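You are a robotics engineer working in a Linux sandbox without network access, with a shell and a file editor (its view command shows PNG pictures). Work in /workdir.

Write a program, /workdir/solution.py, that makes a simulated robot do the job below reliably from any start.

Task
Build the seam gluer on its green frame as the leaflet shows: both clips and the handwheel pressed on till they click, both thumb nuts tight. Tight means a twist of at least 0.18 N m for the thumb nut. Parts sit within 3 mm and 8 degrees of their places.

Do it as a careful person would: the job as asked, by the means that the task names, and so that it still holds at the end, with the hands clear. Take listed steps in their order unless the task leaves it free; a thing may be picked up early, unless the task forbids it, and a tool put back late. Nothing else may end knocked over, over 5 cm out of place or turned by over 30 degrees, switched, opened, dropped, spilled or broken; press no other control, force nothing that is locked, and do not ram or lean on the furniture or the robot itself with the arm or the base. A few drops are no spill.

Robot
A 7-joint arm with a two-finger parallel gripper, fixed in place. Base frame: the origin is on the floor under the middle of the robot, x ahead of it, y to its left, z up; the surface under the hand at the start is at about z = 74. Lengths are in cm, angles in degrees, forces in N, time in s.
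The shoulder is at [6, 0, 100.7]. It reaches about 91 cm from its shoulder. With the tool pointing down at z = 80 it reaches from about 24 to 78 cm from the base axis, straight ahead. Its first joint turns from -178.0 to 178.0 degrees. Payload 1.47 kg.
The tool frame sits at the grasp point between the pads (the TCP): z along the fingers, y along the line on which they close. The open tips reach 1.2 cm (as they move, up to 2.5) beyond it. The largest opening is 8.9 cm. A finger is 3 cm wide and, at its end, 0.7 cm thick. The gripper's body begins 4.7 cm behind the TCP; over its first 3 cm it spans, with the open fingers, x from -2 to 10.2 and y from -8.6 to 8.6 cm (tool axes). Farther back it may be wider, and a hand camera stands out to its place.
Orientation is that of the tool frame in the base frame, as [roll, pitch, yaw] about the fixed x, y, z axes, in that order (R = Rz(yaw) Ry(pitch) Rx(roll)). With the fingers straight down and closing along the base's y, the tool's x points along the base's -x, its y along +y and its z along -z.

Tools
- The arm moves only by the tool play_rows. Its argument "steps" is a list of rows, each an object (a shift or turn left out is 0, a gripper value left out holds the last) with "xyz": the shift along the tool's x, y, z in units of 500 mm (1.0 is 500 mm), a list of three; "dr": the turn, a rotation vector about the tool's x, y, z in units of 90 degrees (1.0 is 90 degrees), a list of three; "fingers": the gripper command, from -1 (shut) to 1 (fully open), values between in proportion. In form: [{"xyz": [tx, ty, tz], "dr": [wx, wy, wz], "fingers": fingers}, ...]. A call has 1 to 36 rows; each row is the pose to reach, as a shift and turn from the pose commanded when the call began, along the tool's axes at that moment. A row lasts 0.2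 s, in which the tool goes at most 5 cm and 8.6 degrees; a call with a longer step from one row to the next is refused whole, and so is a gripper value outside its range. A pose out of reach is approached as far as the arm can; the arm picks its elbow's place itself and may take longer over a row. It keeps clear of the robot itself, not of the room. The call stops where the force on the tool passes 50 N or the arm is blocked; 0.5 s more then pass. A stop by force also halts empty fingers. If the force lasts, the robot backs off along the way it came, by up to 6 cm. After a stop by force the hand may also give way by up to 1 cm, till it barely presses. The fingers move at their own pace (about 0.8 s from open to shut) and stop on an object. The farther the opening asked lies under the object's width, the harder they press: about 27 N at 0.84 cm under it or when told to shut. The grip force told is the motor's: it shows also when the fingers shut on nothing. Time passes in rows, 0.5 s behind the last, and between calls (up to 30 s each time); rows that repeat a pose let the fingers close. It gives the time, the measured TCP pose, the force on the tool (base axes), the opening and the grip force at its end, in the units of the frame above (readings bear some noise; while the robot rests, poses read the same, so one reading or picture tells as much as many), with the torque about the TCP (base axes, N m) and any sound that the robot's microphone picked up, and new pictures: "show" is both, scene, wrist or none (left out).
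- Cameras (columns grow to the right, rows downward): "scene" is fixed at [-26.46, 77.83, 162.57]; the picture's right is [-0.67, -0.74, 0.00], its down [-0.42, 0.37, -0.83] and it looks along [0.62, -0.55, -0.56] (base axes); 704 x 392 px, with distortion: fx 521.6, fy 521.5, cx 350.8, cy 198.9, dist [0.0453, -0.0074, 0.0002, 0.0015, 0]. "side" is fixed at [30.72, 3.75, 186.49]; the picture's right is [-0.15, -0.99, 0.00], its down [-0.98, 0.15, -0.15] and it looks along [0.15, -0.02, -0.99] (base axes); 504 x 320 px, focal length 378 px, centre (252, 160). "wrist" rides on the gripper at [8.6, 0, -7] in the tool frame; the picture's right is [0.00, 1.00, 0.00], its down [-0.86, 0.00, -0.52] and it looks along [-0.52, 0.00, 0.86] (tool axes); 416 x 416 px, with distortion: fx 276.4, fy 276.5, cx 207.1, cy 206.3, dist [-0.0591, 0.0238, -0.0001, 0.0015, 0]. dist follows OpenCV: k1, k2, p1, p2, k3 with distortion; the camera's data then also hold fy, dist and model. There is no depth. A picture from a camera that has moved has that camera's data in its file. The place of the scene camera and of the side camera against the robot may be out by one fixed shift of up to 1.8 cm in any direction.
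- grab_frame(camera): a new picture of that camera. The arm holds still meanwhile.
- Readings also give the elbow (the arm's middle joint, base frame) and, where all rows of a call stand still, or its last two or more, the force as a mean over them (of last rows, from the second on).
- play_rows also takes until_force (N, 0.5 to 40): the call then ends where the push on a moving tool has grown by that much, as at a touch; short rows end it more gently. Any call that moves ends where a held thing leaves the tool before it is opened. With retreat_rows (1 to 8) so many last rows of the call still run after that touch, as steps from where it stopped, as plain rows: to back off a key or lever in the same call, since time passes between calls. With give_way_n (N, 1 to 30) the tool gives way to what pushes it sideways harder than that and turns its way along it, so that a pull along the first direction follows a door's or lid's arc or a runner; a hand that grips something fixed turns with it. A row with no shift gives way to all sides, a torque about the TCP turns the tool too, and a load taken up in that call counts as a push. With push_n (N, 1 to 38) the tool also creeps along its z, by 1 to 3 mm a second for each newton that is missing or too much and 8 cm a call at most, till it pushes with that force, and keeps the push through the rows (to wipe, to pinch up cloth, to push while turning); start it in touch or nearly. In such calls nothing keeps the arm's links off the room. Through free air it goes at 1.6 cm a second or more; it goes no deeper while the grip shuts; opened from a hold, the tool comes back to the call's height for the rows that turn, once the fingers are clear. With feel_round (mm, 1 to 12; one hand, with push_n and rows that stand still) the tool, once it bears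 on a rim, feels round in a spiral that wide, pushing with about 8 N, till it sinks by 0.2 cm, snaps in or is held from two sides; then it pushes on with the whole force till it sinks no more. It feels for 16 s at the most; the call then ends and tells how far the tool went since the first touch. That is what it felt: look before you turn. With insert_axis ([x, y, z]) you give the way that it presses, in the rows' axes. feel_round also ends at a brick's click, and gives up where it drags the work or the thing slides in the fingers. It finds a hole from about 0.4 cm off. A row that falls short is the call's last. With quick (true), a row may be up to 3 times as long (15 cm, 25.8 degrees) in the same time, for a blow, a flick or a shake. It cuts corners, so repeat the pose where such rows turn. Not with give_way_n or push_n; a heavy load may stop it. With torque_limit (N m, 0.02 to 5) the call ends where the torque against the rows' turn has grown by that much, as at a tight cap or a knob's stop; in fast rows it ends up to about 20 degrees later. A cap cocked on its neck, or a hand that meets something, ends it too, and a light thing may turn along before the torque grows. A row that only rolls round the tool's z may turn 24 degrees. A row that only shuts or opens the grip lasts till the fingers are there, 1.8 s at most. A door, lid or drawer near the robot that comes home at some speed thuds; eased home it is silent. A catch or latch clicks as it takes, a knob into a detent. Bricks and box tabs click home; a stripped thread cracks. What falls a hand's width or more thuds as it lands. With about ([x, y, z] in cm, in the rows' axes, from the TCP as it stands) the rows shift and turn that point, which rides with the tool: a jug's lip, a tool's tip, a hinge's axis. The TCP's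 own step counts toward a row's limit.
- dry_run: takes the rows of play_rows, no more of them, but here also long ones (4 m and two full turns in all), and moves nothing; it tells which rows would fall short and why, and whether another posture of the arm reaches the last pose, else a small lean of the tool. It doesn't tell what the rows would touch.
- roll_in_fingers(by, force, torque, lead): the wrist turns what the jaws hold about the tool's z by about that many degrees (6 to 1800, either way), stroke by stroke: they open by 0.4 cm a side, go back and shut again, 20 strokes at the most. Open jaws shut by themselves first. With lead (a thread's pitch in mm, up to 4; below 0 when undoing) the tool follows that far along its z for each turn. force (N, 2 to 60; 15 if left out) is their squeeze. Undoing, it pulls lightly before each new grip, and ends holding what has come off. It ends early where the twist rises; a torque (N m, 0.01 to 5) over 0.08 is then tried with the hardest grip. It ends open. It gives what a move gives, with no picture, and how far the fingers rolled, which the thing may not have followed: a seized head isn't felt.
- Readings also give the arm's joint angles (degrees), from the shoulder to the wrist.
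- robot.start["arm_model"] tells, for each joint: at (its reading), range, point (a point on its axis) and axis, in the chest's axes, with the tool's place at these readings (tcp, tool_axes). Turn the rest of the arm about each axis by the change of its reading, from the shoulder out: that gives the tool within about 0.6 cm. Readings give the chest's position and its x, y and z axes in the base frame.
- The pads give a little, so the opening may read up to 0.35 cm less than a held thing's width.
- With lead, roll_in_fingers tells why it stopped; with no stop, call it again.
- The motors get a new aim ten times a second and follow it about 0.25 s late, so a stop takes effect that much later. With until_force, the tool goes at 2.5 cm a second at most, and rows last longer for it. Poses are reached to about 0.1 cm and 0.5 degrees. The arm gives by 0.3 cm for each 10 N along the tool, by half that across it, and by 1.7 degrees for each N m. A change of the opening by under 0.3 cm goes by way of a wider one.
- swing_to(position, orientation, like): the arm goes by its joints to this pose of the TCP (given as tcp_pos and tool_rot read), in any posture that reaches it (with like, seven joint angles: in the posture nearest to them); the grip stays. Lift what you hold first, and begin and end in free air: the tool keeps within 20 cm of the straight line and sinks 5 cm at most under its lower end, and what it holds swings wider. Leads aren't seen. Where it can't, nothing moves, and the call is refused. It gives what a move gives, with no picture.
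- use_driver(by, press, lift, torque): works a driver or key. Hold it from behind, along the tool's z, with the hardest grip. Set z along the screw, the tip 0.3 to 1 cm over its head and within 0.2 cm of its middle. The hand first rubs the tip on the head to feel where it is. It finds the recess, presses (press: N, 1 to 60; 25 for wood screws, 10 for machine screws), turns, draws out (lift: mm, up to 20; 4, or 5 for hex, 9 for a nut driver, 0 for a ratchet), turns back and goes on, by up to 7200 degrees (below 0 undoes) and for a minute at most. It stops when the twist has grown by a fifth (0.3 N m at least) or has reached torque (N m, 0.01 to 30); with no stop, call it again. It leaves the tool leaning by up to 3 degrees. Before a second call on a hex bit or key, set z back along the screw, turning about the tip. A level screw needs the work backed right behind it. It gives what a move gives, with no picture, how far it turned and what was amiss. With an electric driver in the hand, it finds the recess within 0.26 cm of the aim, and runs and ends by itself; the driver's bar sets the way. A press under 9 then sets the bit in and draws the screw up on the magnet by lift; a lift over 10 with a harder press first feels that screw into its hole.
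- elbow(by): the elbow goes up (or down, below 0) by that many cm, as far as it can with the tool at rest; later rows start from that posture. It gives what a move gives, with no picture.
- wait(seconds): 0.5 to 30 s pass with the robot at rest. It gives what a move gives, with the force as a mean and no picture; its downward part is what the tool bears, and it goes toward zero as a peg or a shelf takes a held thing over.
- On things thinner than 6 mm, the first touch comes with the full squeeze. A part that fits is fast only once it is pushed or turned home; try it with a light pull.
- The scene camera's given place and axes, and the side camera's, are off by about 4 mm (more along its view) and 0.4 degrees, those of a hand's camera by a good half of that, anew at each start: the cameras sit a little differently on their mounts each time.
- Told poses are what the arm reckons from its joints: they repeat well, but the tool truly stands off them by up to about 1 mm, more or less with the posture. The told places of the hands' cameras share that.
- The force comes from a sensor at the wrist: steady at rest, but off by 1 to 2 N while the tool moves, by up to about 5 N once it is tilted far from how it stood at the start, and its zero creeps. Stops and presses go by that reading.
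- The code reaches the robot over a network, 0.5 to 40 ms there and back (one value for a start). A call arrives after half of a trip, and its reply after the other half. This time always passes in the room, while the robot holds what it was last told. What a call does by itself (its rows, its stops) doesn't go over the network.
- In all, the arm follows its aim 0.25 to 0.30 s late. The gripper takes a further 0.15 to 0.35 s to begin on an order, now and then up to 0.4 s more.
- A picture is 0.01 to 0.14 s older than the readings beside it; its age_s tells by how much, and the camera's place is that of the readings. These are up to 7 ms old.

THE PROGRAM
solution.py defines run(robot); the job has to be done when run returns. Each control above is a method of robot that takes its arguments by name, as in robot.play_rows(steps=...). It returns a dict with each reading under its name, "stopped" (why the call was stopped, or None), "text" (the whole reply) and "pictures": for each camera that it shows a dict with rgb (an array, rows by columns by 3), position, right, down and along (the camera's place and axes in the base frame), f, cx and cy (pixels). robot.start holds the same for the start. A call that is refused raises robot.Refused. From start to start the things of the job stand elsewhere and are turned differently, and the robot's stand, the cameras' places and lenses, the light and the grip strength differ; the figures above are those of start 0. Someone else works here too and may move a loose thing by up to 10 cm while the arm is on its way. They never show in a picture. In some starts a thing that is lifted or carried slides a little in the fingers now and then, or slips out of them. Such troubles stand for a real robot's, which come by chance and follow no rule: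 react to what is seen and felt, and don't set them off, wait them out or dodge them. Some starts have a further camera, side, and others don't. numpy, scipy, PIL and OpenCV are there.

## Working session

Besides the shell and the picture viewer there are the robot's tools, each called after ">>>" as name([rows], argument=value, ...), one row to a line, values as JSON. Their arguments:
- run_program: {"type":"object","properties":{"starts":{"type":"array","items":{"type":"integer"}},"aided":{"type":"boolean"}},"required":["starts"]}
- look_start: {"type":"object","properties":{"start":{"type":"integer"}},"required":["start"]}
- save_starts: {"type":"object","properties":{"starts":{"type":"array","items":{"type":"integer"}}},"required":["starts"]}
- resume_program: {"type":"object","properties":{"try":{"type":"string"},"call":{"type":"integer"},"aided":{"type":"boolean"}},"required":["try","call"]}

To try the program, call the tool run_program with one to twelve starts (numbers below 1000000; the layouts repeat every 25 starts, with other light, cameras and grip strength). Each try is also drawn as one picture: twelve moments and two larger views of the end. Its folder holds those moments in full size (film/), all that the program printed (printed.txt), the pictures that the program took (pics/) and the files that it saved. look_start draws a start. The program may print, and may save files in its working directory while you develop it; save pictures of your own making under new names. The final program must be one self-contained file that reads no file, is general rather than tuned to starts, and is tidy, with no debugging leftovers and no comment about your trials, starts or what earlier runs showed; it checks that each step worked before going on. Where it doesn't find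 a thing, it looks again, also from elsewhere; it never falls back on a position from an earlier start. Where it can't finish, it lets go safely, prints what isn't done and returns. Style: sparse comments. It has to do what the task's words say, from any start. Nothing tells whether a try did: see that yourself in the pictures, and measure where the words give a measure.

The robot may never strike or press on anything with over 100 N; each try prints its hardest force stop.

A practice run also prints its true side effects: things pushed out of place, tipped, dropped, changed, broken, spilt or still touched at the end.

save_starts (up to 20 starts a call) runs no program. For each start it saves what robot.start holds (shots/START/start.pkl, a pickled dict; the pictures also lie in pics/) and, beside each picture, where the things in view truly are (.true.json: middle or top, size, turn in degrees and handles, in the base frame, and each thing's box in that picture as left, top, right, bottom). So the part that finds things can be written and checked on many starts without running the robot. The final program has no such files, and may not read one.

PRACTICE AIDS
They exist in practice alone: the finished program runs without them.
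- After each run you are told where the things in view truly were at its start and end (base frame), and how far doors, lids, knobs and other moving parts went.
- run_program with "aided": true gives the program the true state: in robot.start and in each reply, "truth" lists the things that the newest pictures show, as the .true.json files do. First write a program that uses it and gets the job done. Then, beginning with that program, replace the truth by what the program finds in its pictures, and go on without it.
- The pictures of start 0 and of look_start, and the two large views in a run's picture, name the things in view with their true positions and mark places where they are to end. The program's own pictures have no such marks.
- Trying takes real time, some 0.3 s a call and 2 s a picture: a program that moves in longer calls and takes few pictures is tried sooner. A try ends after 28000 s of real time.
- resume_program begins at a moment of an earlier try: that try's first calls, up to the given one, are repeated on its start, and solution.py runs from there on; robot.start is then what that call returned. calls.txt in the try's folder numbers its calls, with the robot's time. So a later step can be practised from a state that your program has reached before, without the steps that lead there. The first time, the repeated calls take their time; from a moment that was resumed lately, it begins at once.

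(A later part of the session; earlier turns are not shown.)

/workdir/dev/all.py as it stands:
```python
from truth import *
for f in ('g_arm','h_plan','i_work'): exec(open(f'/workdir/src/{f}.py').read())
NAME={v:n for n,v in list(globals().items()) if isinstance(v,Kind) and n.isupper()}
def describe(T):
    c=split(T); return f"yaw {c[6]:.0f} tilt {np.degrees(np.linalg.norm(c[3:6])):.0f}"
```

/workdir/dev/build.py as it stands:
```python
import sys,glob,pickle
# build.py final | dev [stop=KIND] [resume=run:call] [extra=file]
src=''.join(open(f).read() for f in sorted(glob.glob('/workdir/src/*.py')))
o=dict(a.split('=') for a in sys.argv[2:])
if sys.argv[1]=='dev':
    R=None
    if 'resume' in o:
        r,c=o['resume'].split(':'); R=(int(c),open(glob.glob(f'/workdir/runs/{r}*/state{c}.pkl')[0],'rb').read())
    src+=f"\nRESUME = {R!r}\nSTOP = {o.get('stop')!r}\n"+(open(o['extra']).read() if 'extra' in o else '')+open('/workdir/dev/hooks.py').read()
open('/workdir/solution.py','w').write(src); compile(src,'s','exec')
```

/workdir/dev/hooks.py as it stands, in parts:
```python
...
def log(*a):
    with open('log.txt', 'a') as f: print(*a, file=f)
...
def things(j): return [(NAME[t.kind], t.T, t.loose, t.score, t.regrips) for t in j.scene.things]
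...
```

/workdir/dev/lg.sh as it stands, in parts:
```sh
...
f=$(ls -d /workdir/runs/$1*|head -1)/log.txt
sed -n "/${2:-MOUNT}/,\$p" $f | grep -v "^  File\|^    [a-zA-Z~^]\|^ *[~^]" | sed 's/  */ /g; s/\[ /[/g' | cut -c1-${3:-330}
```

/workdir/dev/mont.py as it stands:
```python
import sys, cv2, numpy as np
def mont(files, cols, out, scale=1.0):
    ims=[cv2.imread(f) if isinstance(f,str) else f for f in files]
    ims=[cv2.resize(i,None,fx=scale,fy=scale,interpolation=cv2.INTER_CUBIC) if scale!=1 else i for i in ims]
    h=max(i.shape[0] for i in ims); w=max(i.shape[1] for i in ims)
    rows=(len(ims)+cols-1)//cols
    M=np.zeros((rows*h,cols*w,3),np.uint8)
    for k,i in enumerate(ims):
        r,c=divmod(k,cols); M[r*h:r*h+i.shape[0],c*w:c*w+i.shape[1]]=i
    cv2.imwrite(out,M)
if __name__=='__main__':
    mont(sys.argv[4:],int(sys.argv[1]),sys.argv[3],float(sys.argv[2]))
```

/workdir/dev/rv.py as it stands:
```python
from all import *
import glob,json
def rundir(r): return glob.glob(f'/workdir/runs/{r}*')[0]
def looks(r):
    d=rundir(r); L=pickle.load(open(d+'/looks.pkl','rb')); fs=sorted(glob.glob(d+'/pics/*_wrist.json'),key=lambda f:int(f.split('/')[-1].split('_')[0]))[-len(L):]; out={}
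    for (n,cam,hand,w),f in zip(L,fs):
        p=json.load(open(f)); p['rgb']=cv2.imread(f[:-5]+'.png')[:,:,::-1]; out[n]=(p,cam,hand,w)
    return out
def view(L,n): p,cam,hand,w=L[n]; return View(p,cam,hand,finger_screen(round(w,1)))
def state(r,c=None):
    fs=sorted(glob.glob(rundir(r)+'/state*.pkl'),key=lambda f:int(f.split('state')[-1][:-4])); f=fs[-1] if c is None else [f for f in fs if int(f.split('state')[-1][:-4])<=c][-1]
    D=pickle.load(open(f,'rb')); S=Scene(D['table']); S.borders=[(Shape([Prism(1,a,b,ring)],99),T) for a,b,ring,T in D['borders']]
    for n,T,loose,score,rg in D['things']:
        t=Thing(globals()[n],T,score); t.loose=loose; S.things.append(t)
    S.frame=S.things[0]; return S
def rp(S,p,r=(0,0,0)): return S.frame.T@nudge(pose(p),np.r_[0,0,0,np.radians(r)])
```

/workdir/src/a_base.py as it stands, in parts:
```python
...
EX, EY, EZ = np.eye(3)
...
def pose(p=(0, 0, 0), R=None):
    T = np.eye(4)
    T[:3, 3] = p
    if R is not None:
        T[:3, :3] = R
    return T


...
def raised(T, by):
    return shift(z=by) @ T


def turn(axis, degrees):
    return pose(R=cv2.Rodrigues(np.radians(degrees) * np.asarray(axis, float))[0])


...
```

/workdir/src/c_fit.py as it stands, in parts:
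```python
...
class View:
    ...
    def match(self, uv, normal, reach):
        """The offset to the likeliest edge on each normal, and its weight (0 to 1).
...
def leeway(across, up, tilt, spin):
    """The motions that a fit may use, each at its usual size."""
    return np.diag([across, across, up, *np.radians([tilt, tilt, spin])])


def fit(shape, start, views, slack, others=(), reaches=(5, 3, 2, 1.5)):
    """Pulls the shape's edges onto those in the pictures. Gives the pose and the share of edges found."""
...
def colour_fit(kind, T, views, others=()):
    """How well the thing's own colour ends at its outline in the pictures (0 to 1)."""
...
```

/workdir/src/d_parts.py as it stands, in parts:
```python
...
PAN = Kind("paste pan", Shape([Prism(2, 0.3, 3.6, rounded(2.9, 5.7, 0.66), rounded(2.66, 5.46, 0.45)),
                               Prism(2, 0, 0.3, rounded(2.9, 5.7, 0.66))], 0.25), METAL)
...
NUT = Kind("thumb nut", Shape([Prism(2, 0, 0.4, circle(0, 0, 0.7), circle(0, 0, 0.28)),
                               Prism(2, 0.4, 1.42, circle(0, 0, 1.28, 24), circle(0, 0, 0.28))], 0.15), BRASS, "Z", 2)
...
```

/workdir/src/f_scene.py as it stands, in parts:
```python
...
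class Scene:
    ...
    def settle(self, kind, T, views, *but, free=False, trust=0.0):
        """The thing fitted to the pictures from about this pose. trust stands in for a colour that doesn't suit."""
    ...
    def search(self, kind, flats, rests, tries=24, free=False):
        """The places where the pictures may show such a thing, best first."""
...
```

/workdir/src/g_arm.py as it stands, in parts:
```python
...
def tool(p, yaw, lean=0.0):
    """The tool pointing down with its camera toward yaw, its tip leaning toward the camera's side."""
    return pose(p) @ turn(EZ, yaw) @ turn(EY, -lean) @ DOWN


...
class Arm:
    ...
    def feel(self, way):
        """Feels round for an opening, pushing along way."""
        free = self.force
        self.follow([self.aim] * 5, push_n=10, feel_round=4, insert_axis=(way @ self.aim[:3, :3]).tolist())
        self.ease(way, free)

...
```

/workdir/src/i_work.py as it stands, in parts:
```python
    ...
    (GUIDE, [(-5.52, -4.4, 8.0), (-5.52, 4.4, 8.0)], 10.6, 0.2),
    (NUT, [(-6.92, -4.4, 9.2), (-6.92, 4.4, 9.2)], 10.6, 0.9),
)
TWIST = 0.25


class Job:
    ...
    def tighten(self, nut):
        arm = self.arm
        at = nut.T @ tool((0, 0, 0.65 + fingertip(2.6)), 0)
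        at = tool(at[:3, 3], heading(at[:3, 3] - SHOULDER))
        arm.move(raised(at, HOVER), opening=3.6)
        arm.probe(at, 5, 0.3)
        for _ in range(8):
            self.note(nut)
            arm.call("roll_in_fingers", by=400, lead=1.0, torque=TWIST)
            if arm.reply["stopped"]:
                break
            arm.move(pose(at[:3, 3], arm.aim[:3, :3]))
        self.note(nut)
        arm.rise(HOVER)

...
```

```bash
cd /workdir; python - <<'E'
p='src/i_work.py'; s=open(p).read()
s=s.replace("(NUT, [(-6.92, -4.4, 9.2), (-6.92, 4.4, 9.2)], 10.6, 0.9),","(NUT, [(-6.92, -4.4, 10.05), (-6.92, 4.4, 10.05)], 10.6, 0.0),")
s=s.replace("TWIST = 0.25\n","THREAD, TWIST = 0.85, 0.25\n")
s=s.replace("        at = nut.T @ tool((0, 0, 0.65","        nut.T = raised(nut.T, -THREAD)\n        at = nut.T @ tool((0, 0, 0.65")
open(p,'w').write(s)
E
python dev/build.py dev
```

```text
(no output)
```

>>> run_program(starts=[1,3], aided=true)

```text
start 1: the program ran to its end; ended at 913 s after 366 calls; force stops 0; side effects: none; picture: runs/015_start1/film.png
truly, at the start (base frame, cm): low bronze bearing middle [57.8, 28.9, 74.9], turned 51.0 degrees; low bronze bearing middle [38.7, 3.7, 74.9], turned -112.0 degrees; tall white bearing middle [68.9, 1.0, 75.9], turned 125.0 degrees; tall white bearing middle [52.0, 26.0, 75.9], turned 50.0 degrees; black pressure block middle [44.7, 13.6, 75.0], turned 113.0 degrees; black pressure block middle [66.2, 16.5, 75.0], turned 71.0 degrees; steel paste roller middle [49.4, -26.3, 77.5], turned 0.0 degrees; red rubber roller middle [56.9, -25.2, 77.5], turned 0.0 degrees; brass metering rod middle [63.4, -24.1, 77.4], turned 0.0 degrees; paste pan middle [69.0, 28.3, 75.8], turned -19.0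 degrees; feed table middle [53.3, 41.3, 75.7], turned -90.0 degrees; yellow delivery plate middle [64.0, 41.1, 75.8], turned -97.0 degrees; blue side guide middle [54.0, 15.6, 74.6], turned -113.0 degrees; blue side guide middle [32.5, 23.4, 74.6], turned 99.0 degrees; orange clip middle [55.0, -39.9, 74.7], turned 100.0 degrees; thumb nut middle [78.2, -38.9, 74.7], turned 143.0 degrees
truly, at the end (base frame, cm): low bronze bearing middle [57.8, 28.9, 74.9], turned 51.0 degrees; low bronze bearing middle [38.7, 3.7, 74.9], turned -112.0 degrees; tall white bearing middle [68.9, 1.0, 75.9], turned 125.0 degrees; tall white bearing middle [52.0, 26.0, 75.9], turned 50.0 degrees; black pressure block middle [44.7, 13.6, 75.0], turned 113.0 degrees; black pressure block middle [66.2, 16.5, 75.0], turned 71.0 degrees; steel paste roller middle [49.4, -26.3, 77.5], turned 0.0 degrees; red rubber roller middle [56.9, -25.2, 77.5], turned 0.0 degrees; brass metering rod middle [63.4, -24.1, 77.4], turned 0.0 degrees; paste pan middle [67.2, 27.8, 75.8], turned -14.0 degrees; feed table middle [53.3, 41.3, 75.7], turned -90.0 degrees; yellow delivery plate middle [64.0, 41.1, 75.8], turned -97.0 degrees; blue side guide middle [54.0, 15.6, 74.6], turned -113.0 degrees; blue side guide middle [32.5, 23.4, 74.6], turned 99.0 degrees; orange clip middle [55.0, -39.9, 74.7], turned 100.0 degrees; thumb nut middle [78.2, -38.9, 74.7], turned 143.0 degrees
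a move fell short (stopped in row 8: the held thing left the tool; the commanded pose is now the measured one); trying again
the paste pan isn't where it was; trying again
the paste pan isn't where it was; trying again
the paste pan isn't where it was; trying again
the paste pan isn't where it was; trying again
the paste pan isn't where it was; trying again
the paste pan isn't where it was; trying again
the paste pan isn't where it was; trying again
the paste pan isn't where it was; trying again
the paste pan isn't where it was; trying again
Stopped: the paste pan couldn't be seated. Not done: paste pan, low bronze bearing, low bronze bearing, steel paste roller, brass metering rod, tall white bearing, tall white bearing, red rubber roller, black pressure block, black pressure block, orange clip, orange clip, handwheel, yellow delivery plate, feed table, blue side guide, blue side guide, thumb nut, thumb nut

start 3: the program ran to its end; ended at 1093 s after 402 calls; force stops 0; side effects: none; picture: runs/015_start3/film.png
truly, at the start (base frame, cm): low bronze bearing middle [39.4, 21.0, 74.9], turned 80.0 degrees; low bronze bearing middle [65.6, 25.8, 74.9], turned -167.0 degrees; tall white bearing middle [32.6, 26.3, 75.9], turned 138.0 degrees; tall white bearing middle [45.7, 33.6, 75.9], turned 100.0 degrees; black pressure block middle [49.0, 20.2, 75.0], turned 136.0 degrees; black pressure block middle [79.5, 30.6, 75.0], turned -115.0 degrees; steel paste roller middle [49.4, -26.3, 77.5], turned 0.0 degrees; red rubber roller middle [56.9, -25.2, 77.5], turned 0.0 degrees; brass metering rod middle [63.4, -24.1, 77.4], turned 0.0 degrees; paste pan middle [59.6, 18.6, 75.8], turned 8.0 degrees; feed table middle [53.3, 41.3,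 75.7], turned -90.0 degrees; yellow delivery plate middle [65.5, 42.3, 75.6], turned -106.0 degrees; blue side guide middle [67.0, 7.8, 74.6], turned -148.0 degrees; blue side guide middle [73.4, 3.1, 74.6], turned -158.0 degrees; orange clip middle [72.3, -4.4, 74.7], turned -47.0 degrees; thumb nut middle [58.3, -41.8, 74.7], turned -11.0 degrees
truly, at the end (base frame, cm): low bronze bearing middle [57.0, -9.1, 78.9], turned 90.0 degrees; low bronze bearing middle [56.9, 5.7, 78.9], turned -90.0 degrees; tall white bearing middle [57.1, -9.1, 81.7], turned 90.0 degrees; tall white bearing middle [57.1, 5.7, 81.7], turned 90.0 degrees; black pressure block middle [57.0, -9.1, 84.7], turned 90.0 degrees; black pressure block middle [57.1, 5.7, 84.7], turned 90.0 degrees; steel paste roller middle [57.0, -2.7, 79.8], turned 0.0 degrees; red rubber roller middle [57.1, -1.7, 83.6], turned 0.0 degrees; brass metering rod middle [59.8, -0.7, 80.6], turned 0.0 degrees; paste pan middle [57.0, -1.8, 76.8], turned 90.0 degrees; feed table middle [51.5, -1.7, 81.7], turned -90.0 degrees; yellow delivery plate middle [63.2, -1.7, 81.4], turned 90.0 degrees; blue side guide middle [51.5, 2.7, 82.6], turned -89.0 degrees; blue side guide middle [51.6, -6.1, 82.6], turned -90.0 degrees; orange clip middle [57.0, -9.1, 86.6], turned -91.0 degrees; thumb nut middle [50.1, 2.7, 83.9], turned -52.0 degrees
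the grip on the low bronze bearing failed; trying again
the low bronze bearing isn't where it was; trying again
```

```bash
cd /workdir; cat > dev/sm.sh <<'E'
#!/bin/bash
# sm.sh rundir-prefix [from] : short log
for d in /workdir/runs/$1*; do echo "##### $d"
sed -n "/${2:-MOUNT}/,\$p" $d/log.txt | grep -v "^  File\|^    [a-zA-Z~^]\|^ *[~^]" | sed 's/  */ /g; s/\[ /[/g; s/ \]/]/g' | python -c "
import sys,re
prev=None
for l in sys.stdin:
    l=l.rstrip()
    if re.match(r' #\d+ look',l): continue
    if l.startswith(' plan'): prev=l; continue
    if l.startswith(' #'):
        if not re.search('heard|stopped|roll|push_n|reach',l): continue
        l=re.sub(r\"'insert_axis': \[.*?\]| q\[.*?\]| tilt \[.*?\]\",'',l)
    if prev and not l.startswith(' confirm'): print(re.sub(r' G\[.*? put \[.*?\]',' put',prev)[:170]); prev=None
    print(l[:${3:-210}])
"; done
E
chmod +x dev/sm.sh; dev/sm.sh 015 | head -150
```

```text
##### /workdir/runs/015_start1
== MOUNT PAN (0, 0, 1.0) after call 33 real 150 robot 64
 confirm 0.66 moved [-0.26 0.05 0.11] 0.3 T-E [0.13 0.1 0.15]
 plan PAN at [68.87 28.2 75.65] cost 1.2 pick [11.72 30.2 5.09] yaw -19.3 tilt [-4.5 -11.1] w5.80 put yaw -90.2 tilt [-12. 0.] drop 0.0 direct
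 #41 t91 play 16 -> [7.73 20.77 21.61] yaw -38.6 F[0.3 -1.9 1.8] w0.00 stopped in row 8: the held thing left the tool; the commanded pose is now the measured one
 MISHAP a move fell short (stopped in row 8: the held thing left the tool; the commanded pose is now the measured one)
 LOOK FOR PAN
 stray [('[9.97 31.66 2.68] r[78. 63.8 -77.5]', 0.4, 'T-E [0.54 -0.18 -0.69]'), ('[9.88 31.63 2.78] r[78.5 63.2 -78.2]', 0.39, 'T-E [0.66 -0.15 -0.78]')]
 stray [('[10.86 30.75 2.73] r[79.6 62.2 -79.1]', 0.44, 'T-E [-0.28 0.72 -0.74]'), ('[10.87 30.75 2.81] r[79.4 62.1 -79.2]', 0.42, 'T-E [-0.29 0.72 -0.82]')]
 stray [('[-2.06 -27.12 5.9] r[89.9 -66.4 -80.7]', 0.5, ''), ('[-2.07 -27.16 5.87] r[89.3 -66.7 -81.4]', 0.49, '')]
 stray [('[8.85 23.56 2.98] r[-59.2 75.9 58.8]', 0.41, ''), ('[12.61 27.63 5.72] r[9.3 121.8 123.4]', 0.37, '')]
 confirm LOST
 plan PAN at [52.98 -28.89 79.46] cost 6.0 pick [-4.85 -29.23 11.71] yaw -91.9 tilt [19.8 -9.1] w3.60 put yaw 0.0 tilt [0. -0.] drop 0.0 STAGE
 MISHAP the paste pan isn't where it was
 LOOK FOR PAN
 stray [('[-21.45 -1.35 2.9] r[-28. 86.9 28.]', 0.68, ''), ('[-21.46 -1.34 2.9] r[-28. 86.9 28.]', 0.68, '')]
 confirm LOST
 plan PAN at [36.94 -2.1 76.71] cost 6.0 pick [-19.98 -0.29 6.63] yaw -54.5 tilt [-0.1 0.1] w3.60 put yaw -90.0 tilt [0. -0.] drop 0.0 STAGE
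 MISHAP the paste pan isn't where it was
 LOOK FOR PAN
 stray [('[-16.14 25.67 2.91] r[5.2 89.8 -5.2]', 0.48, ''), ('[-16.15 25.62 2.91] r[5.2 89.8 -5.2]', 0.44, '')]
 stray [('[-4.22 43.48 5.76] r[70.3 70.6 68.7]', 0.43, ''), ('[-4.48 40.97 5.73] r[72.9 66. 64.3]', 0.35, '')]
 stray [('[-1.93 -26.94 6.03] r[91.7 -64.7 -77.5]', 0.53, ''), ('[-1.98 -26.99 5.94] r[89.6 -65.8 -79.8]', 0.43, '')]
 stray [('[8.8 23.66 3.] r[-59.4 76.3 58.5]', 0.44, ''), ('[10.66 31.66 3.11] r[78.9 63.4 -78.6]', 0.42, 'T-E [-0.11 -0.18 -1.12]')]
 confirm LOST
 plan PAN at [53.11 -28.8 79.54] cost 6.0 pick [-4.73 -29.14 11.79] yaw -88.6 tilt [19.7 -9.3] w3.60 put yaw 0.0 tilt [0. -0.] drop 0.0 STAGE
 MISHAP the paste pan isn't where it was
 LOOK FOR PAN
 stray [('[-21.17 -1.31 2.91] r[-27.9 86.8 27.9]', 0.68, ''), ('[-21.2 -1.27 2.91] r[-27.9 86.9 27.9]', 0.67, '')]
 confirm LOST
 plan PAN at [37.22 -2.07 76.72] cost 6.0 pick [-19.71 -0.27 6.64] yaw -54.6 tilt [-0. 0.] w3.60 put yaw -90.0 tilt [0. -0.] drop 0.0 STAGE
 MISHAP the paste pan isn't where it was
 LOOK FOR PAN
 stray [('[-15.71 25.74 2.9] r[5.4 89.8 -5.4]', 0.48, ''), ('[-15.71 25.72 2.9] r[5.4 89.8 -5.5]', 0.45, '')]
 stray [('[10.84 30.73 2.73] r[79.2 62. -79.2]', 0.42, 'T-E [-0.26 0.74 -0.75]'), ('[10.83 30.73 2.8] r[79.2 62.1 -79.3]', 0.4, 'T-E [-0.25 0.74 -0.82]')]
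 stray [('[-2.08 -27.25 5.75] r[90.3 -66.2 -80.6]', 0.49, ''), ('[-2.06 -27.12 5.75] r[89.1 -65.9 -81.4]', 0.39, '')]
 stray [('[8.78 23.64 3.01] r[-59.5 76.3 58.5]', 0.46, ''), ('[8.8 23.67 3.04] r[-59.6 75.9 58.9]', 0.42, '')]
 confirm LOST
 plan PAN at [52.96 -29.03 79.31] cost 6.0 pick [-4.87 -29.39 11.55] yaw -91.6 tilt [20. -9.2] w3.60 put yaw 0.0 tilt [0. -0.] drop 0.0 STAGE
 MISHAP the paste pan isn't where it was
 LOOK FOR PAN
 stray [('[-21.25 -1.28 2.91] r[-27.6 86.9 27.6]', 0.68, ''), ('[-21.28 -1.23 2.91] r[-27.6 86.9 27.7]', 0.68, '')]
 confirm LOST
 plan PAN at [37.15 -2.04 76.72] cost 6.0 pick [-19.78 -0.24 6.64] yaw -55.0 tilt [0. 0.] w3.60 put yaw -90.0 tilt [0. -0.] drop 0.0 STAGE
 MISHAP the paste pan isn't where it was
 LOOK FOR PAN
 stray [('[-15.96 25.59 2.9] r[5.1 89.8 -5.2]', 0.48, ''), ('[-15.96 25.6 2.9] r[5.1 89.8 -5.2]', 0.41, '')]
 stray [('[10.86 30.71 2.76] r[78.9 61.7 -79.5]', 0.42, 'T-E [-0.28 0.76 -0.8]'), ('[10.39 30.85 2.81] r[79.2 61.7 -79.7]', 0.4, 'T-E [0.21 0.62 -0.85]')]
 stray [('[-2.09 -27.3 5.75] r[90.3 -66.1 -80.2]', 0.49, ''), ('[-2.08 -27.05 5.81] r[89.7 -65.7 -80.9]', 0.42, '')]
 stray [('[10.65 31.87 3.07] r[76.6 62.1 -79.3]', 0.36, 'T-E [-0.13 -0.39 -1.14]'), ('[10.41 31.92 2.96] r[77.8 62.7 -78.8]', 0.36, 'T-E [0.13 -0.44 -1.]')]
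 confirm LOST
 plan PAN at [52.95 -29.08 79.3] cost 6.0 pick [-4.89 -29.43 11.55] yaw -91.3 tilt [19.9 -9.3] w3.60 put yaw 0.0 tilt [0. -0.] drop 0.0 STAGE
 MISHAP the paste pan isn't where it was
 LOOK FOR PAN
 stray [('[-21.39 -1.33 2.91] r[-27.7 87. 27.6]', 0.68, ''), ('[-21.45 -1.23 2.91] r[-27.7 87.1 27.6]', 0.68, '')]
 confirm LOST
 plan PAN at [37.01 -2.09 76.72] cost 6.0 pick [-19.91 -0.28 6.64] yaw -55.0 tilt [-0.1 0.1] w3.60 put yaw -90.0 tilt [0. -0.] drop 0.0 STAGE
 MISHAP the paste pan isn't where it was
 LOOK FOR PAN
 stray [('[-15.82 27.23 5.71] r[72.4 64.2 64.2]', 0.52, ''), ('[-15.82 27.23 5.71] r[72.4 64.1 64.2]', 0.52, '')]
 stray [('[10.87 30.73 2.76] r[79.4 62. -79.1]', 0.42, 'T-E [-0.29 0.74 -0.78]'), ('[10.87 30.73 2.82] r[79.3 62.1 -79.2]', 0.41, 'T-E [-0.29 0.74 -0.84]')]
 stray [('[-2.12 -27.02 5.93] r[90. -66.4 -80.6]', 0.5, ''), ('[-2.11 -27.07 5.89] r[89.3 -66.6 -81.]', 0.47, '')]
 stray [('[8.8 23.69 3.02] r[-59.5 76.3 58.5]', 0.46, ''), ('[8.83 23.7 3.01] r[-59.6 75.8 58.9]', 0.39, '')]
 confirm LOST
 plan PAN at [43. 25.19 79.52] cost 6.0 pick [-14.04 27.01 12.24] yaw 82.9 tilt [-0. -0.] w3.60 put yaw 0.0 tilt [0. -0.] drop 0.0 STAGE
 MISHAP the paste pan isn't where it was
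 MISHAP the paste pan couldn't be seated
END real 1439s robot 860 cpu 580
##### /workdir/runs/015_start3
== MOUNT PAN (0, 0, 1.0) after call 33 real 145 robot 66
 confirm 0.70 moved [0.08 -0.01 0.24] 1.1 T-E [-0.07 -0.07 -0.04]
 plan PAN at [59.67 18.67 75.84] cost 1.2 pick [2.56 20.31 5.12] yaw 7.4 tilt [2.6 -11.6] w5.80 put yaw 90.0 tilt [12. -0.] drop 0.0 direct
 held 0.52 slid [-0.01 -0.01 0.01] 0.2 | firm [-0.02 -0.02 0.01] | loose 0.61 [-0.06 -0.01 0.14] 0.8 T-E [0.08 -0.05 -0.04]
 aim -> tool [-0.02 -0.13 6.12] yaw 89.9 tilt [11.9 -0.1] drop 0.0
 inspect ok 0.70 free 0.77 [-0.16 -0.12 -0.17] 2.6 T-E [-0. -0.09 0.03]
== MOUNT LOW (0, -7.42, 4.0) after call 48 real 221 robot 140
 confirm 0.83 moved [-0.01 -0.04 0.] 0.3 T-E [0.06 -0.04 0.02]
 plan LOW at [39.34 21.04 74.88] cost 2.9 pick [-17.66 22.76 3.82] yaw -10.1 tilt [-0.2 0.1] w1.92 put yaw -0.0 tilt [-0. 0.] drop 0.3 direct
 held 0.69 slid [-0.02 -0.02 -0.] 0.3 | firm [-0.03 -0.04 -0.] | loose 0.70 [-0.02 -0.05 -0.01] 0.8 T-E [-0.03 0.05 -0.]
 aim -> tool [0.06 -7.41 7.75] yaw -0.1 tilt [0.2 -0.4] drop 0.3
 inspect ok 0.73 free 0.75 [-0.17 0.08 0.29] 20.1 T-E [0. 0.03 0.03]
== MOUNT LOW (0, 7.42, 4.0) after call 63 real 282 robot 198
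 confirm 0.81 moved [-0.14 -0.03 -0.03] 0.1 T-E [0.05 0.02 0.02]
 plan LOW at [65.55 25.78 74.88] cost 2.9 pick [8.54 27.5 3.82] yaw 103.1 tilt [0. 0.] w1.92 put yaw -0.0 tilt [-0. 0.] drop 0.3 direct
 MISHAP the grip on the low bronze bearing failed
 confirm LOST
 plan LOW at [65.55 25.78 74.88] cost 3.0 pick [8.54 27.5 3.82] yaw -76.9 tilt [0. 0.] w1.92 put yaw -0.0 tilt [-0. 0.] drop 0.3 direct
 MISHAP the low bronze bearing isn't where it was
 LOOK FOR LOW
 stray [('[15.22 21.59 -0.09] r[0.2 -0.2 104.5]', 0.78, 'T-E [-0.03 0.04 0.12]'), ('[15.23 21.59 -0.07] r[0.1 -0.1 104.6]', 0.77, 'T-E [-0.03 0.03 0.09]')]
 confirm 0.85 moved [0. 0.09 0.1] 0.1 T-E [-0.03 -0.05 0.02]
 plan LOW at [72.23 19.95 74.88] cost 2.9 pick [15.23 21.65 3.82] yaw -75.4 tilt [0.3 0.1] w1.92 put yaw -0.0 tilt [-0. 0.] drop 0.3 direct
 held 0.71 slid [-0.01 -0.01 -0.] 0.0 | firm [-0.01 -0.02 -0.] | loose 0.73 [0.01 -0.02 -0.01] 1.0 T-E [0.04 -0.02 0.03]
 aim -> tool [0.05 7.43 7.82] yaw -0.0 tilt [-0.1 0.1] drop 0.2
 inspect ok 0.73 free 0.74 [-0.09 0.04 0.49] 2.0 T-E [0.1 -0.01 0.03]
== MOUNT STEEL (0, 0, 5.8) after call 95 real 381 robot 287
 confirm 0.64 moved [0. -0.03 0.01] 0.6 T-E [-0.01 0.07 0.03]
 plan STEEL at [49.41 -26.37 77.47] cost 1.2 pick [-7.59 -23.57 5.35] yaw -90.0 tilt [0.1 -0.] w4.43 put yaw -90.0 tilt [-0. 0.] drop 0.0 direct
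 held 0.61 slid [-0.02 -0.02 0.] 0.1 | firm [-0.03 -0.04 0.] | loose 0.61 [-0.05 -0.05 -0.05] 0.6 T-E [0.05 -0.03 0.04]
 aim -> tool [0.03 0. 7.63] yaw -89.8 tilt [-0.1 0.1] drop 0.0
 inspect ok 0.72 free 0.74 [0.05 -0.04 -0.06] 0.4 T-E [0.1 0.01 0.03]
== MOUNT ROD (2.78, 0, 6.6) after call 110 real 427 robot 332
 confirm 0.69 moved [-0.05 0.03 -0.05] 0.1 T-E [0.03 0.05 0.1]
 plan ROD at [63.37 -24.15 77.3] cost 5.6 pick [6.38 -23.52 5.48] yaw -90.1 tilt [0.1 -0.] w1.21 put yaw -90.0 tilt [-0. 0.] drop 1.3 direct
 held 0.63 slid [-0.03 -0.02 -0.01] 0.1 | firm [-0.06 -0.04 -0.02] | loose 0.65 [-0.05 -0.05 -0.07] 0.1 T-E [-0.04 0.08 0.02]
 aim -> tool [2.79 -0.01 8.78] yaw -90.1 tilt [-0.3 -0.1] drop 1.2
 inspect ok 0.67 free 0.65 [0.03 -0.05 -0.01] 0.2 T-E [0.02 -0.06 0.03]
== MOUNT TALL (0, -7.42, 5.83) after call 125 real 468 robot 369
 confirm 0.90 moved [0.01 -0.05 -0.01] 0.7 T-E [0. 0.07 0.01]
 plan TALL at [32.6 26.23 75.89] cost 0.0 pick [-24.4 27.93 4.72] yaw 48.3 tilt [0.1 0.2] w1.92 put yaw -0.0 tilt [-0. 0.] drop 0.0 direct
 held 0.71 slid [-0.01 -0.01 -0.] 0.1 | firm [-0.03 -0.02 -0.] | loose 0.76 [0.06 -0.02 -0.07] 0.7 T-E [0.05 -0.04 0.02]
 aim -> tool [0. -7.42 10.54] yaw -0.1 tilt [0.1 -0.1] drop 0.0
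 inspect ok 0.75 free 0.76 [0.11 0.03 0.13] 0.2 T-E [0. 0.03 -0.]
== MOUNT TALL (0, 7.42, 5.83) after call 141 real 520 robot 420
 confirm 0.86 moved [-0.02 -0.1 -0.02] 0.2 T-E [0.01 0.01 0.02]
 plan TALL at [45.69 33.59 75.88] cost 0.0 pick [-11.32 35.3 4.71] yaw 10.1 tilt [-0.1 0.] w1.92 put yaw -0.0 tilt [-0. 0.] drop 0.0 direct
 held 0.72 slid [-0.03 0.03 -0.] 0.2 | firm [-0.06 0.06 -0.] | loose 0.75 [0.02 0.06 -0.07] 0.6 T-E [-0.02 -0.06 0.06]
 aim -> tool [-0.07 7.39 10.44] yaw -0.0 tilt [-0. -0.] drop 0.0
 inspect ok 0.69 free 0.69 [0.01 -0.08 0.04] 0.5 T-E [0.1 -0.11 -0.]
== MOUNT RUBBER (0, 0, 9.6) after call 157 real 566 robot 465
 confirm 0.74 moved [-0.04 0.02 -0.05] 0.4 T-E [0.04 0.02 0.02]
 plan RUBBER at [56.86 -25.22 77.48] cost 0.0 pick [-0.14 -23.49 4.79] yaw -90.0 tilt [-0.8 0.] w3.22 put yaw -90.0 tilt [-0. 0.] drop 0.0 direct
 held 0.60 slid [-0.03 -0.02 -0.] 0.1 | firm [-0.06 -0.05 -0.01] | loose 0.62 [-0.05 -0.05 -0.03] 0.2 T-E [0.06 -0.03 -0.01]
 aim -> tool [0.02 -0.01 10.91] yaw -89.7 tilt [-0.3 0.] drop 0.0
 inspect ok 0.72 free 0.72 [0.03 -0.07 0.02] 0.8 T-E [0.1 -0.09 0.03]
== MOUNT BLOCK (0, -7.42, 9.67) after call 173 real 602 robot 500
 confirm 0.77 moved [-0.11 -0.06 0.04] 0.3 T-E [0.11 0.06 -0.02]
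 plan BLOCK at [48.89 20.14 75.02] cost 0.6 pick [-8.11 21.85 3.64] yaw 45.8 tilt [0. 0.1] w1.92 put yaw -0.0 tilt [-0. 0.] drop 0.0 direct
 held 0.61 slid [0.03 -0.01 0.] 0.0 | firm [0.06 -0.02 0.] | loose 0.61 [-0.03 -0.02 0.1] 0.4 T-E [0.07 0.02 0.05]
 aim -> tool [-0.06 -7.42 13.29] yaw -0.1 tilt [0.1 -0.1] drop 0.0
 inspect ok 0.77 free 0.76 [-0.03 -0.01 -0.17] 1.0 T-E [0. 0.03 0.02]
== MOUNT BLOCK (0, 7.42, 9.67) after call 189 real 646 robot 543
 confirm 0.73 moved [0.02 -0.06 -0.04] 0.3 T-E [-0.03 0.09 -0.02]
 plan BLOCK at [79.53 30.51 75.02] cost 4.2 pick [21.99 32.49 4.06] yaw 154.4 tilt [-16.5 -34.3] w1.92 put yaw -0.0 tilt [0. 38.] drop 0.0 direct
 held 0.70 slid [-0.01 0.02 0.01] 0.1 | firm [-0.02 0.04 0.01] | loose 0.69 [-0.01 0.04 0.] 0.2 T-E [0.16 -0. -0.01]
 aim -> tool [0.6 7.4 13.76] yaw -0.4 tilt [0.1 37.8] drop 0.0
 inspect ok 0.82 free 0.82 [-0.05 -0.03 -0.08] 0.8 T-E [0.1 -0.01 0.02]
== MOUNT CLIP (0, -7.42, 11.83) after call 203 real 684 robot 580
 confirm 0.82 moved [-0.06 0.04 0.06] 0.2 T-E [-0.01 0.01 0.01]
 plan CLIP at [72.31 -4.41 74.69] cost 0.8 pick [15.19 -2.56 2.73] yaw -47.1 tilt [-9.3 -8.4] w4.80 put yaw -90.0 tilt [-12. 0.] drop 0.0 direct
 held 0.75 slid [-0. -0.01 0.] 0.2 | firm [-0. -0.03 0.] | loose 0.78 [-0.07 -0.03 0.07] 0.9 T-E [0.01 -0.01 0.07]
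 aim -> tool [0.01 -7.27 14.52] yaw -90.2 tilt [-11.9 -0.2] drop 0.0
 #215 t428 play 9 {'until_force': 25} -> [-0.01 -7.22 14.52] yaw -90.2 F[-5.3 0.2 11.8] w4.80 heard: snap
 inspect ok 0.89 free 0.90 [0.01 -0.02 -0.04] 0.8 T-E [0. 0.03 -0.]
== MOUNT CLIP (0, 7.42, 11.83) after call 219 real 717 robot 611
 confirm 0.72 moved [-0.03 0.05 0.06] 0.2
 plan CLIP at [71.46 -21.06 74.69] cost 0.1 pick [14.46 -19.33 2.45] yaw -64.9 tilt [-0.4 -0.1] w4.80 put yaw 90.0 tilt [-0. 0.] drop 0.0 direct
 held 0.73 slid [0.01 0. 0.] 0.0 | firm [0.02 0. 0.01] | loose 0.78 [-0.04 0. 0.07] 2.6
 aim -> tool [0. 7.41 14.21] yaw 90.0 tilt [-0.2 -0.1] drop 0.0
 #231 t454 play 9 {'until_force': 25} -> [-0.01 7.34 14.22] yaw 89.8 F[-5.7 -0.8 11.2] w4.80 heard: snapException ignored on flushing sys.stdout:
BrokenPipeError: [Errno 32] Broken pipe
```

```bash
cd /workdir; dev/sm.sh 015_start3 "MOUNT WHEEL" 260; sed -n '/MOUNT PAN/,/#42/p' runs/015_start1/log.txt | cut -c1-170
```

```text
##### /workdir/runs/015_start3
== MOUNT WHEEL (0, -10.32, 5.8) after call 235 real 750 robot 644
 confirm 0.65 moved [0.04 0.03 -0.04] 1.2
 plan WHEEL at [71.25 -36.35 76.34] cost 5.0 pick [13.86 -35.11 4.61] yaw 89.3 tilt [-0.2 -10.] w4.20 put yaw 90.0 tilt [-0. 0.] drop 0.0 direct
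 held 0.40 slid [-0.08 -0.01 -0.] 0.0 | firm [-0.17 -0.02 -0.] | loose 0.45 [0.03 0.02 -0.23] 0.1
 aim -> tool [0.05 -10.78 8.12] yaw 90.3 tilt [0.1 0.1] drop 0.0
 #247 t483 play 9 {'until_force': 25} -> [0.08 -10.91 8.13] yaw 89.9 F[0.8 -10.6 -1.5] w4.03 heard: pop
 inspect hidden
== MOUNT PLATE (6.2, 0, 7.0) after call 251 real 797 robot 688
 confirm 0.87 moved [-0.06 -0.05 0.31] 4.9 T-E [0.02 -0.01 -0.02]
 plan PLATE at [65.48 42.31 75.62] cost 4.1 pick [9.06 43.73 4.37] yaw 69.9 tilt [26.2 5.] w3.80 put yaw -90.0 tilt [-30. 0.] drop 0.0 direct
 held 0.69 slid [-0.02 -0.02 -0.01] 0.7 | firm [-0.05 -0.03 -0.02] | loose 0.72 [-0.09 -0.04 0.09] 0.6 T-E [-0.01 0.11 -0.]
 aim -> tool [6.22 0.44 10.09] yaw -90.5 tilt [-30. 0.5] drop 0.1
 inspect ok 0.92 free 0.92 [0.01 0.02 0.07] 0.7 T-E [-0. 0.01 0.03]
== MOUNT FEED (-5.52, 0, 7.4) after call 267 real 830 robot 720
 confirm 0.72 moved [-0.04 -0.01 -0.16] 3.7 T-E [-0.01 0.06 0.17]
 plan FEED at [53.31 41.24 75.53] cost 8.1 pick [-3.71 42.98 3.52] yaw 89.9 tilt [-0.7 -0.] w5.80 put yaw 90.0 tilt [-0. 0.] drop 2.3 direct
 held 0.63 slid [-0.02 0.03 -0.12] 0.5 | firm [-0.07 0.03 -0.03] | loose 0.77 [-0.02 0.03 -0.12] 0.6 T-E [-0.02 -0.02 -0.01]
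 aim -> tool [-5.53 -0.03 9.47] yaw 90.0 tilt [-0.6 -0.2] drop 2.5
 inspect ok 0.83 free 0.83 [-0.05 0.01 -0.13] 0.8 T-E [0.02 0.01 0.03]
== MOUNT GUIDE (-5.52, -4.4, 8.0) after call 282 real 866 robot 753
 confirm 0.83 moved [-0.09 -0.03 0.04] 0.2 T-E [0.09 0.02 0.02]
 plan GUIDE at [66.91 7.78 74.58] cost 0.4 pick [9.91 9.5 2.35] yaw 32.4 tilt [-0.1 0.] w5.40 put yaw 90.0 tilt [0. -0.] drop 0.0 STAGE
 held 0.74 slid [0.01 0.02 0.] 0.0 | firm [0.01 0.03 0.] | loose 0.73 [-0.06 0.05 0.08] 1.2 T-E [0.07 0.06 0.09]
 aim -> tool [5.4 22.26 2.31] yaw 90.0 tilt [0.1 0.] drop 0.0
 #294 t589 play 21 {'until_force': 7} -> [5.37 22.29 2.32] yaw 90.0 F[-0.8 0. 0.3] w5.39 stopped in row 21: '
 confirm 0.74 moved [-0.01 -0. 0.07] 0.2 T-E [0. 0.06 0.02]
 plan GUIDE at [73.4 3.04 74.58] cost 1.6 pick [16.33 4.94 3.29] yaw -68.3 tilt [-11. -4.4] w1.60 put yaw -0.0 tilt [-0. -12.] drop 0.0 direct
 held 0.57 slid [0. -0.03 0.] 0.2 | firm [0. -0.06 0.] | loose 0.64 [-0.1 -0.08 0.11] 0.9 T-E [0.06 -0.04 0.01]
 aim -> tool [-5.75 -4.37 11.26] yaw 0.1 tilt [0. -12.1] drop 0.0
 inspect ok 0.84 free 0.85 [0.02 -0.03 -0.19] 3.3 T-E [0.12 0.01 0.03]
== MOUNT GUIDE (-5.52, 4.4, 8.0) after call 311 real 963 robot 830
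 confirm 0.83 moved [-0.01 0.12 0.] 0.2 T-E [0.03 -0.04 0.02]
 plan GUIDE at [62.37 20.64 74.58] cost 0.9 pick [5.36 22.36 3.01] yaw -0.2 tilt [-0. -0.] w1.60 put yaw -0.0 tilt [-0. 0.] drop 0.0 direct
 held 0.72 slid [0. 0.01 0.] 0.2 | firm [0. 0.01 0.] | loose 0.74 [-0.08 0.01 0.09] 0.6 T-E [0.06 -0.07 -0.02]
 aim -> tool [-5.59 4.37 11.05] yaw 0.3 tilt [0.1 0.1] drop 0.0
 inspect ok 0.83 free 0.83 [0.05 0.02 -0.05] 1.0 T-E [0.02 0.01 0.03]
== MOUNT NUT (-6.92, -4.4, 10.05) after call 326 real 993 robot 859
 confirm 0.77 moved [-0.09 0.02 -0.09] 4.2
 plan NUT at [34.49 -14.68 74.69] cost 0.3 pick [-22.51 -12.98 2.64] yaw 0.0 tilt [0.1 -0.1] w2.57 put yaw -0.0 tilt [-0. 0.] drop 0.0 direct
 held 0.73 slid [-0.01 0.01 -0.] 0.0 | firm [-0.03 0.01 -0.] | loose 0.72 [-0.02 0.01 -0.01] 0.2
 aim -> tool [-6.94 -4.41 12.63] yaw 0.1 tilt [0. 0.2] drop 0.0
 #337 t662 play 7 {'until_force': 7} -> [-6.98 -4.42 13.09] yaw 0.1 F[-0.5 0.1 -0.2] w2.57 stopped in row 7: '
 #338 t670 play 5 {'push_n': 10, 'feel_round': 4, } -> [-7.01 -4.41 12.24] yaw 0.6 F[-0.4 0. 0.3] w2.51 the tool went since the first touch: [-0.03, 0.0, -0.13] | stopped in row 5: it sank and bears again, or is held from two sides; the commanded pose is now t
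 #339 t672 play 2 {'until_force': 7} -> [-6.97 -4.41 12.25] yaw 0.2 F[-0.5 0. -0.1] w2.51 stopped in row 2: '
 nut
 #345 t710 roll 0 {'by': 400, 'lead': 1.0, 'torque': 0.25} -> [-6.84 -4.44 12.27] yaw -48.1 F[-0.8 0. 0.2] w3.84 fingers rolled: 400.0 | strokes: 4
 nut
 #348 t741 roll 0 {'by': 400, 'lead': 1.0, 'torque': 0.25} -> [-6.88 -4.38 12.2] yaw -88.2 F[-0.8 0. 0.2] w3.84 fingers rolled: 400.0 | strokes: 4
 nut
 #351 t770 roll 0 {'by': 400, 'lead': 1.0, 'torque': 0.25} -> [-6.92 -4.46 12.16] yaw -128.6 F[-0.8 0. 0.2] w3.81 fingers rolled: 400.0 | strokes: 3
 nut
 #354 t809 roll 0 {'by': 400, 'lead': 1.0, 'torque': 0.25} -> [-6.8 -4.4 12.28] yaw 11.5 F[-0.7 -0.1 0.2] w3.84 fingers rolled: 400.0 | strokes: 4
 nut
 #357 t840 roll 0 {'by': 400, 'lead': 1.0, 'torque': 0.25} -> [-6.87 -4.42 12.29] yaw -28.9 F[-0.6 -0.1 0.2] w3.84 fingers rolled: 400.0 | strokes: 4
 nut
 #360 t866 roll 0 {'by': 400, 'lead': 1.0, 'torque': 0.25} -> [-6.78 -4.32 12.24] yaw 38.1 F[-0.7 -0.3 0.4] w3.84 fingers rolled: 156.0 | strokes: 4 | stopped: the twist at the wrist rose to the torque asked for
 nut
 inspect ok 0.75 free 0.77 [-0.01 0.01 0.06] 2.2
== MOUNT NUT (-6.92, 4.4, 10.05) after call 363 real 1296 robot 1160
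 confirm 0.78 moved [-0.05 0.05 0.01] 3.3 T-E [0.06 0.01 0.01]
 plan NUT at [58.24 -41.81 74.69] cost 0.8 pick [1.34 -39.93 2.9] yaw 60.0 tilt [-10.3 6.] w2.57 put yaw 60.0 tilt [-10.4 6.] drop 0.0 direct
 held 0.77 slid [-0.07 0. 0.01] 0.0 | firm [-0.14 0.01 0.03] | loose 0.80 [-0.06 0. -0.06] 0.4 T-E [0.08 0.15 0.12]
 aim -> tool [-6.78 4.65 12.92] yaw 59.8 tilt [-10.3 6.] drop 0.0
 #374 t888 play 7 {'until_force': 7} -> [-6.81 4.69 13.44] yaw 59.8 F[-0.7 -0.1 0.8] w2.51 stopped in row 7: '
 #375 t892 play 5 {'push_n': 10, 'feel_round': 4, } -> [-6.86 4.49 12.63] yaw 59.8 F[0.1 0.1 0.4] w2.51 the tool went since the first touch: [-0.05, -0.17, -0.8] | stopped in row 5: it sank and bears again, or is held from two sides; the commanded pose is now 
 nut T-E [0.02 0.01 0.62]
 #382 t932 roll 0 {'by': 400, 'lead': 1.0, 'torque': 0.25} -> [-6.87 4.36 12.24] yaw -36.5 F[-0.7 -0.3 0.4] w3.81 fingers rolled: 400.0 | strokes: 4
 nut T-E [0.02 0.01 0.52]
 #385 t963 roll 0 {'by': 400, 'lead': 1.0, 'torque': 0.25} -> [-6.9 4.38 12.22] yaw -76.7 F[-0.5 -0.2 0.4] w3.81 fingers rolled: 400.0 | strokes: 4
 nut T-E [0.02 0.01 0.42]
 #388 t993 roll 0 {'by': 400, 'lead': 1.0, 'torque': 0.25} -> [-6.93 4.39 12.28] yaw -116.4 F[-0.7 -0.2 0.2] w3.84 fingers rolled: 400.0 | strokes: 3
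 nut T-E [0.02 0.01 0.32]
 #391 t1032 roll 0 {'by': 400, 'lead': 1.0, 'torque': 0.25} -> [-6.96 4.37 12.3] yaw 23.5 F[-0.8 -0.1 0.3] w3.84 fingers rolled: 400.0 | strokes: 4
 nut T-E [0.02 0.01 0.22]
 #394 t1062 roll 0 {'by': 400, 'lead': 1.0, 'torque': 0.25} -> [-6.91 4.38 12.23] yaw -16.3 F[-0.5 0. 0.3] w3.84 fingers rolled: 400.0 | strokes: 4
 nut T-E [0.02 0.01 0.12]
 #397 t1089 roll 0 {'by': 400, 'lead': 1.0, 'torque': 0.25} -> [-6.95 4.37 12.34] yaw 21.1 F[-0.6 -0.1 0.4] w3.84 fingers rolled: 182.0 | strokes: 4 | stopped: the twist at the wrist rose to the torque asked for
 nut T-E [0.02 0.01 0.02]
 inspect ok 0.76 free 0.77 [0.04 -0.02 0.06] 1.6 T-E [0.02 0.01 0.02]
END real 1608s robot 1470 cpu 139
== MOUNT PAN (0, 0, 1.0) after call 33 real 150 robot 64
  plan PAN at [69.13 28.16 75.53] cost 1.2 pick [11.97 30.16  4.97] yaw -19.1 tilt [ -4.5 -11.3] w5.80 G[0.   0.12 5.06] put [0.   0.12 6.06] yaw -90.2 tilt [-12.   0.] d
   #34 t80 play 17  -> [11.97 30.11 11.99] yaw -18.8 tilt [ -4.5 -11.4] F[ 0.  -0.3  0.5] w7.28 q[ -2 -10  54  51] 
   #35 look
  confirm 0.66 moved [-0.26  0.05  0.11] 0.3 T-E [0.13 0.1  0.15]
  plan PAN at [68.87 28.2  75.65] cost 1.2 pick [11.72 30.2   5.09] yaw -19.3 tilt [ -4.5 -11.1] w5.80 G[0.   0.12 5.06] put [0.   0.12 6.06] yaw -90.2 tilt [-12.   0.] d
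   #36 t81 play 1  -> [11.69 30.2  12.06] yaw -19.3 tilt [ -4.7 -11.3] F[ 0.4 -0.3  0.6] w7.28 q[ -2 -10  54  51] 
   #37 t84 play 12 {'until_force': 6} -> [11.7  30.15  6.04] yaw -19.3 tilt [ -4.7 -11.3] F[ 0.1 -0.2  0.5] w7.28 q[ -2 -10  48  52] 
   #38 t86 play 6 {'until_force': 5} -> [11.74 30.17  5.14] yaw -19.3 tilt [ -4.6 -11.3] F[ 0.1 -0.5  0.4] w7.28 q[ -2 -10  46  53] 
   #39 t88 play 2  -> [11.73 30.17  5.14] yaw -19.3 tilt [ -4.6 -11.3] F[-0.3 -0.2  0.9] w5.79 q[ -2 -10  46  53] 
   #40 t89 play 5  -> [11.71 30.12 12.11] yaw -19.3 tilt [ -4.5 -10.9] F[ 0.2 -0.1 -0.9] w5.79 q[-2 -9 55 51] 
   #41 t91 play 16  -> [ 7.73 20.77 21.61] yaw -38.6 tilt [-0.1 -0.3] F[ 0.3 -1.9  1.8] w0.00 q[-2  1 71 56] stopped in row 8: the held thing left the tool; the commanded
  MISHAP a move fell short (stopped in row 8: the held thing left the tool; the commanded pose is now the measured one)
   #42 t92 play 1  -> [ 7.8  20.89 21.76] yaw -38.3 tilt [ 0.  -0.3] F[-0.3 -0.2  0. ] w0.00 q[-2  1 72 56] 
```

```bash
cd /workdir/dev; export OMP_NUM_THREADS=1; grep -n "look\|stray\|LOOK" ../runs/015_start1/log.txt | sed -n 17,60p | cut -c1-40 | tr '\n' ' '; cat > v4.py <<'E'
from rv import *
from mont import mont
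L=looks('015_start1'); S=state('015_start1'); pan=[t for t in S.things if t.kind is PAN][0]; S.things.remove(pan)
Tt=pose((67.2,27.8,74))@turn(EZ,-14+90)
ns=[n for n in L if 42<n<50]; vs=[view(L,n) for n in ns]
t=S.settle(PAN,Tt,vs); print(ns,t.score,t.middle, colour_fit(PAN,t.T,vs))
for v in vs: print(fit(PAN.shape,t.T,[v],leeway(0.01,0.01,0.01,0.01))[1], colour_fit(PAN,t.T,[v]))
mont([L[n][0]['rgb'][:,:,::-1] for n in ns],3,'../out/m.png')
E
python v4.py
```

```text
60:   #35 look 71:  LOOK FOR PAN 73:   #44 look 75:   #46 look 77:   #48 look 78:  stray [('[ 9.97 31.66  2.68] r[ 78. 80:   #50 look 82:   #52 look 84:   #54 look 86:   #56 look 88:   #58 look 90:   #60 look 92:   #62 look 94:   #64 look 96:   #66 look 98:   #68 look 99:  stray [('[10.86 30.75  2.73] r[ 79. 101:   #70 look 103:   #72 look 105:   #74 look 107:   #76 look 109:   #78 look 110:  stray [('[ -2.06 -27.12   5.9 ] r[ 112:   #80 look 114:   #82 look 116:   #84 look 118:   #86 look 120:   #88 look 122:   #90 look 124:   #92 look 126:   #94 look 128:   #96 look 130:   #98 look 131:  stray [('[ 8.85 23.56  2.98] r[-59 134:   #100 look 137:  LOOK FOR PAN 139:   #102 look 141:   #104 look 143:   #106 look 144:  stray [('[-21.45  -1.35   2.9 ] r[ 147:   #108 look 150:  LOOK FOR PAN 152:   #110 look 154:   #112 look [44, 46, 48] 0.6426438056416315 [67.283 27.635 75.673] 1.0
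0.5678166829498948 1.0
0.7363100363632683 1.0
0.7265154058159741 1.0
```

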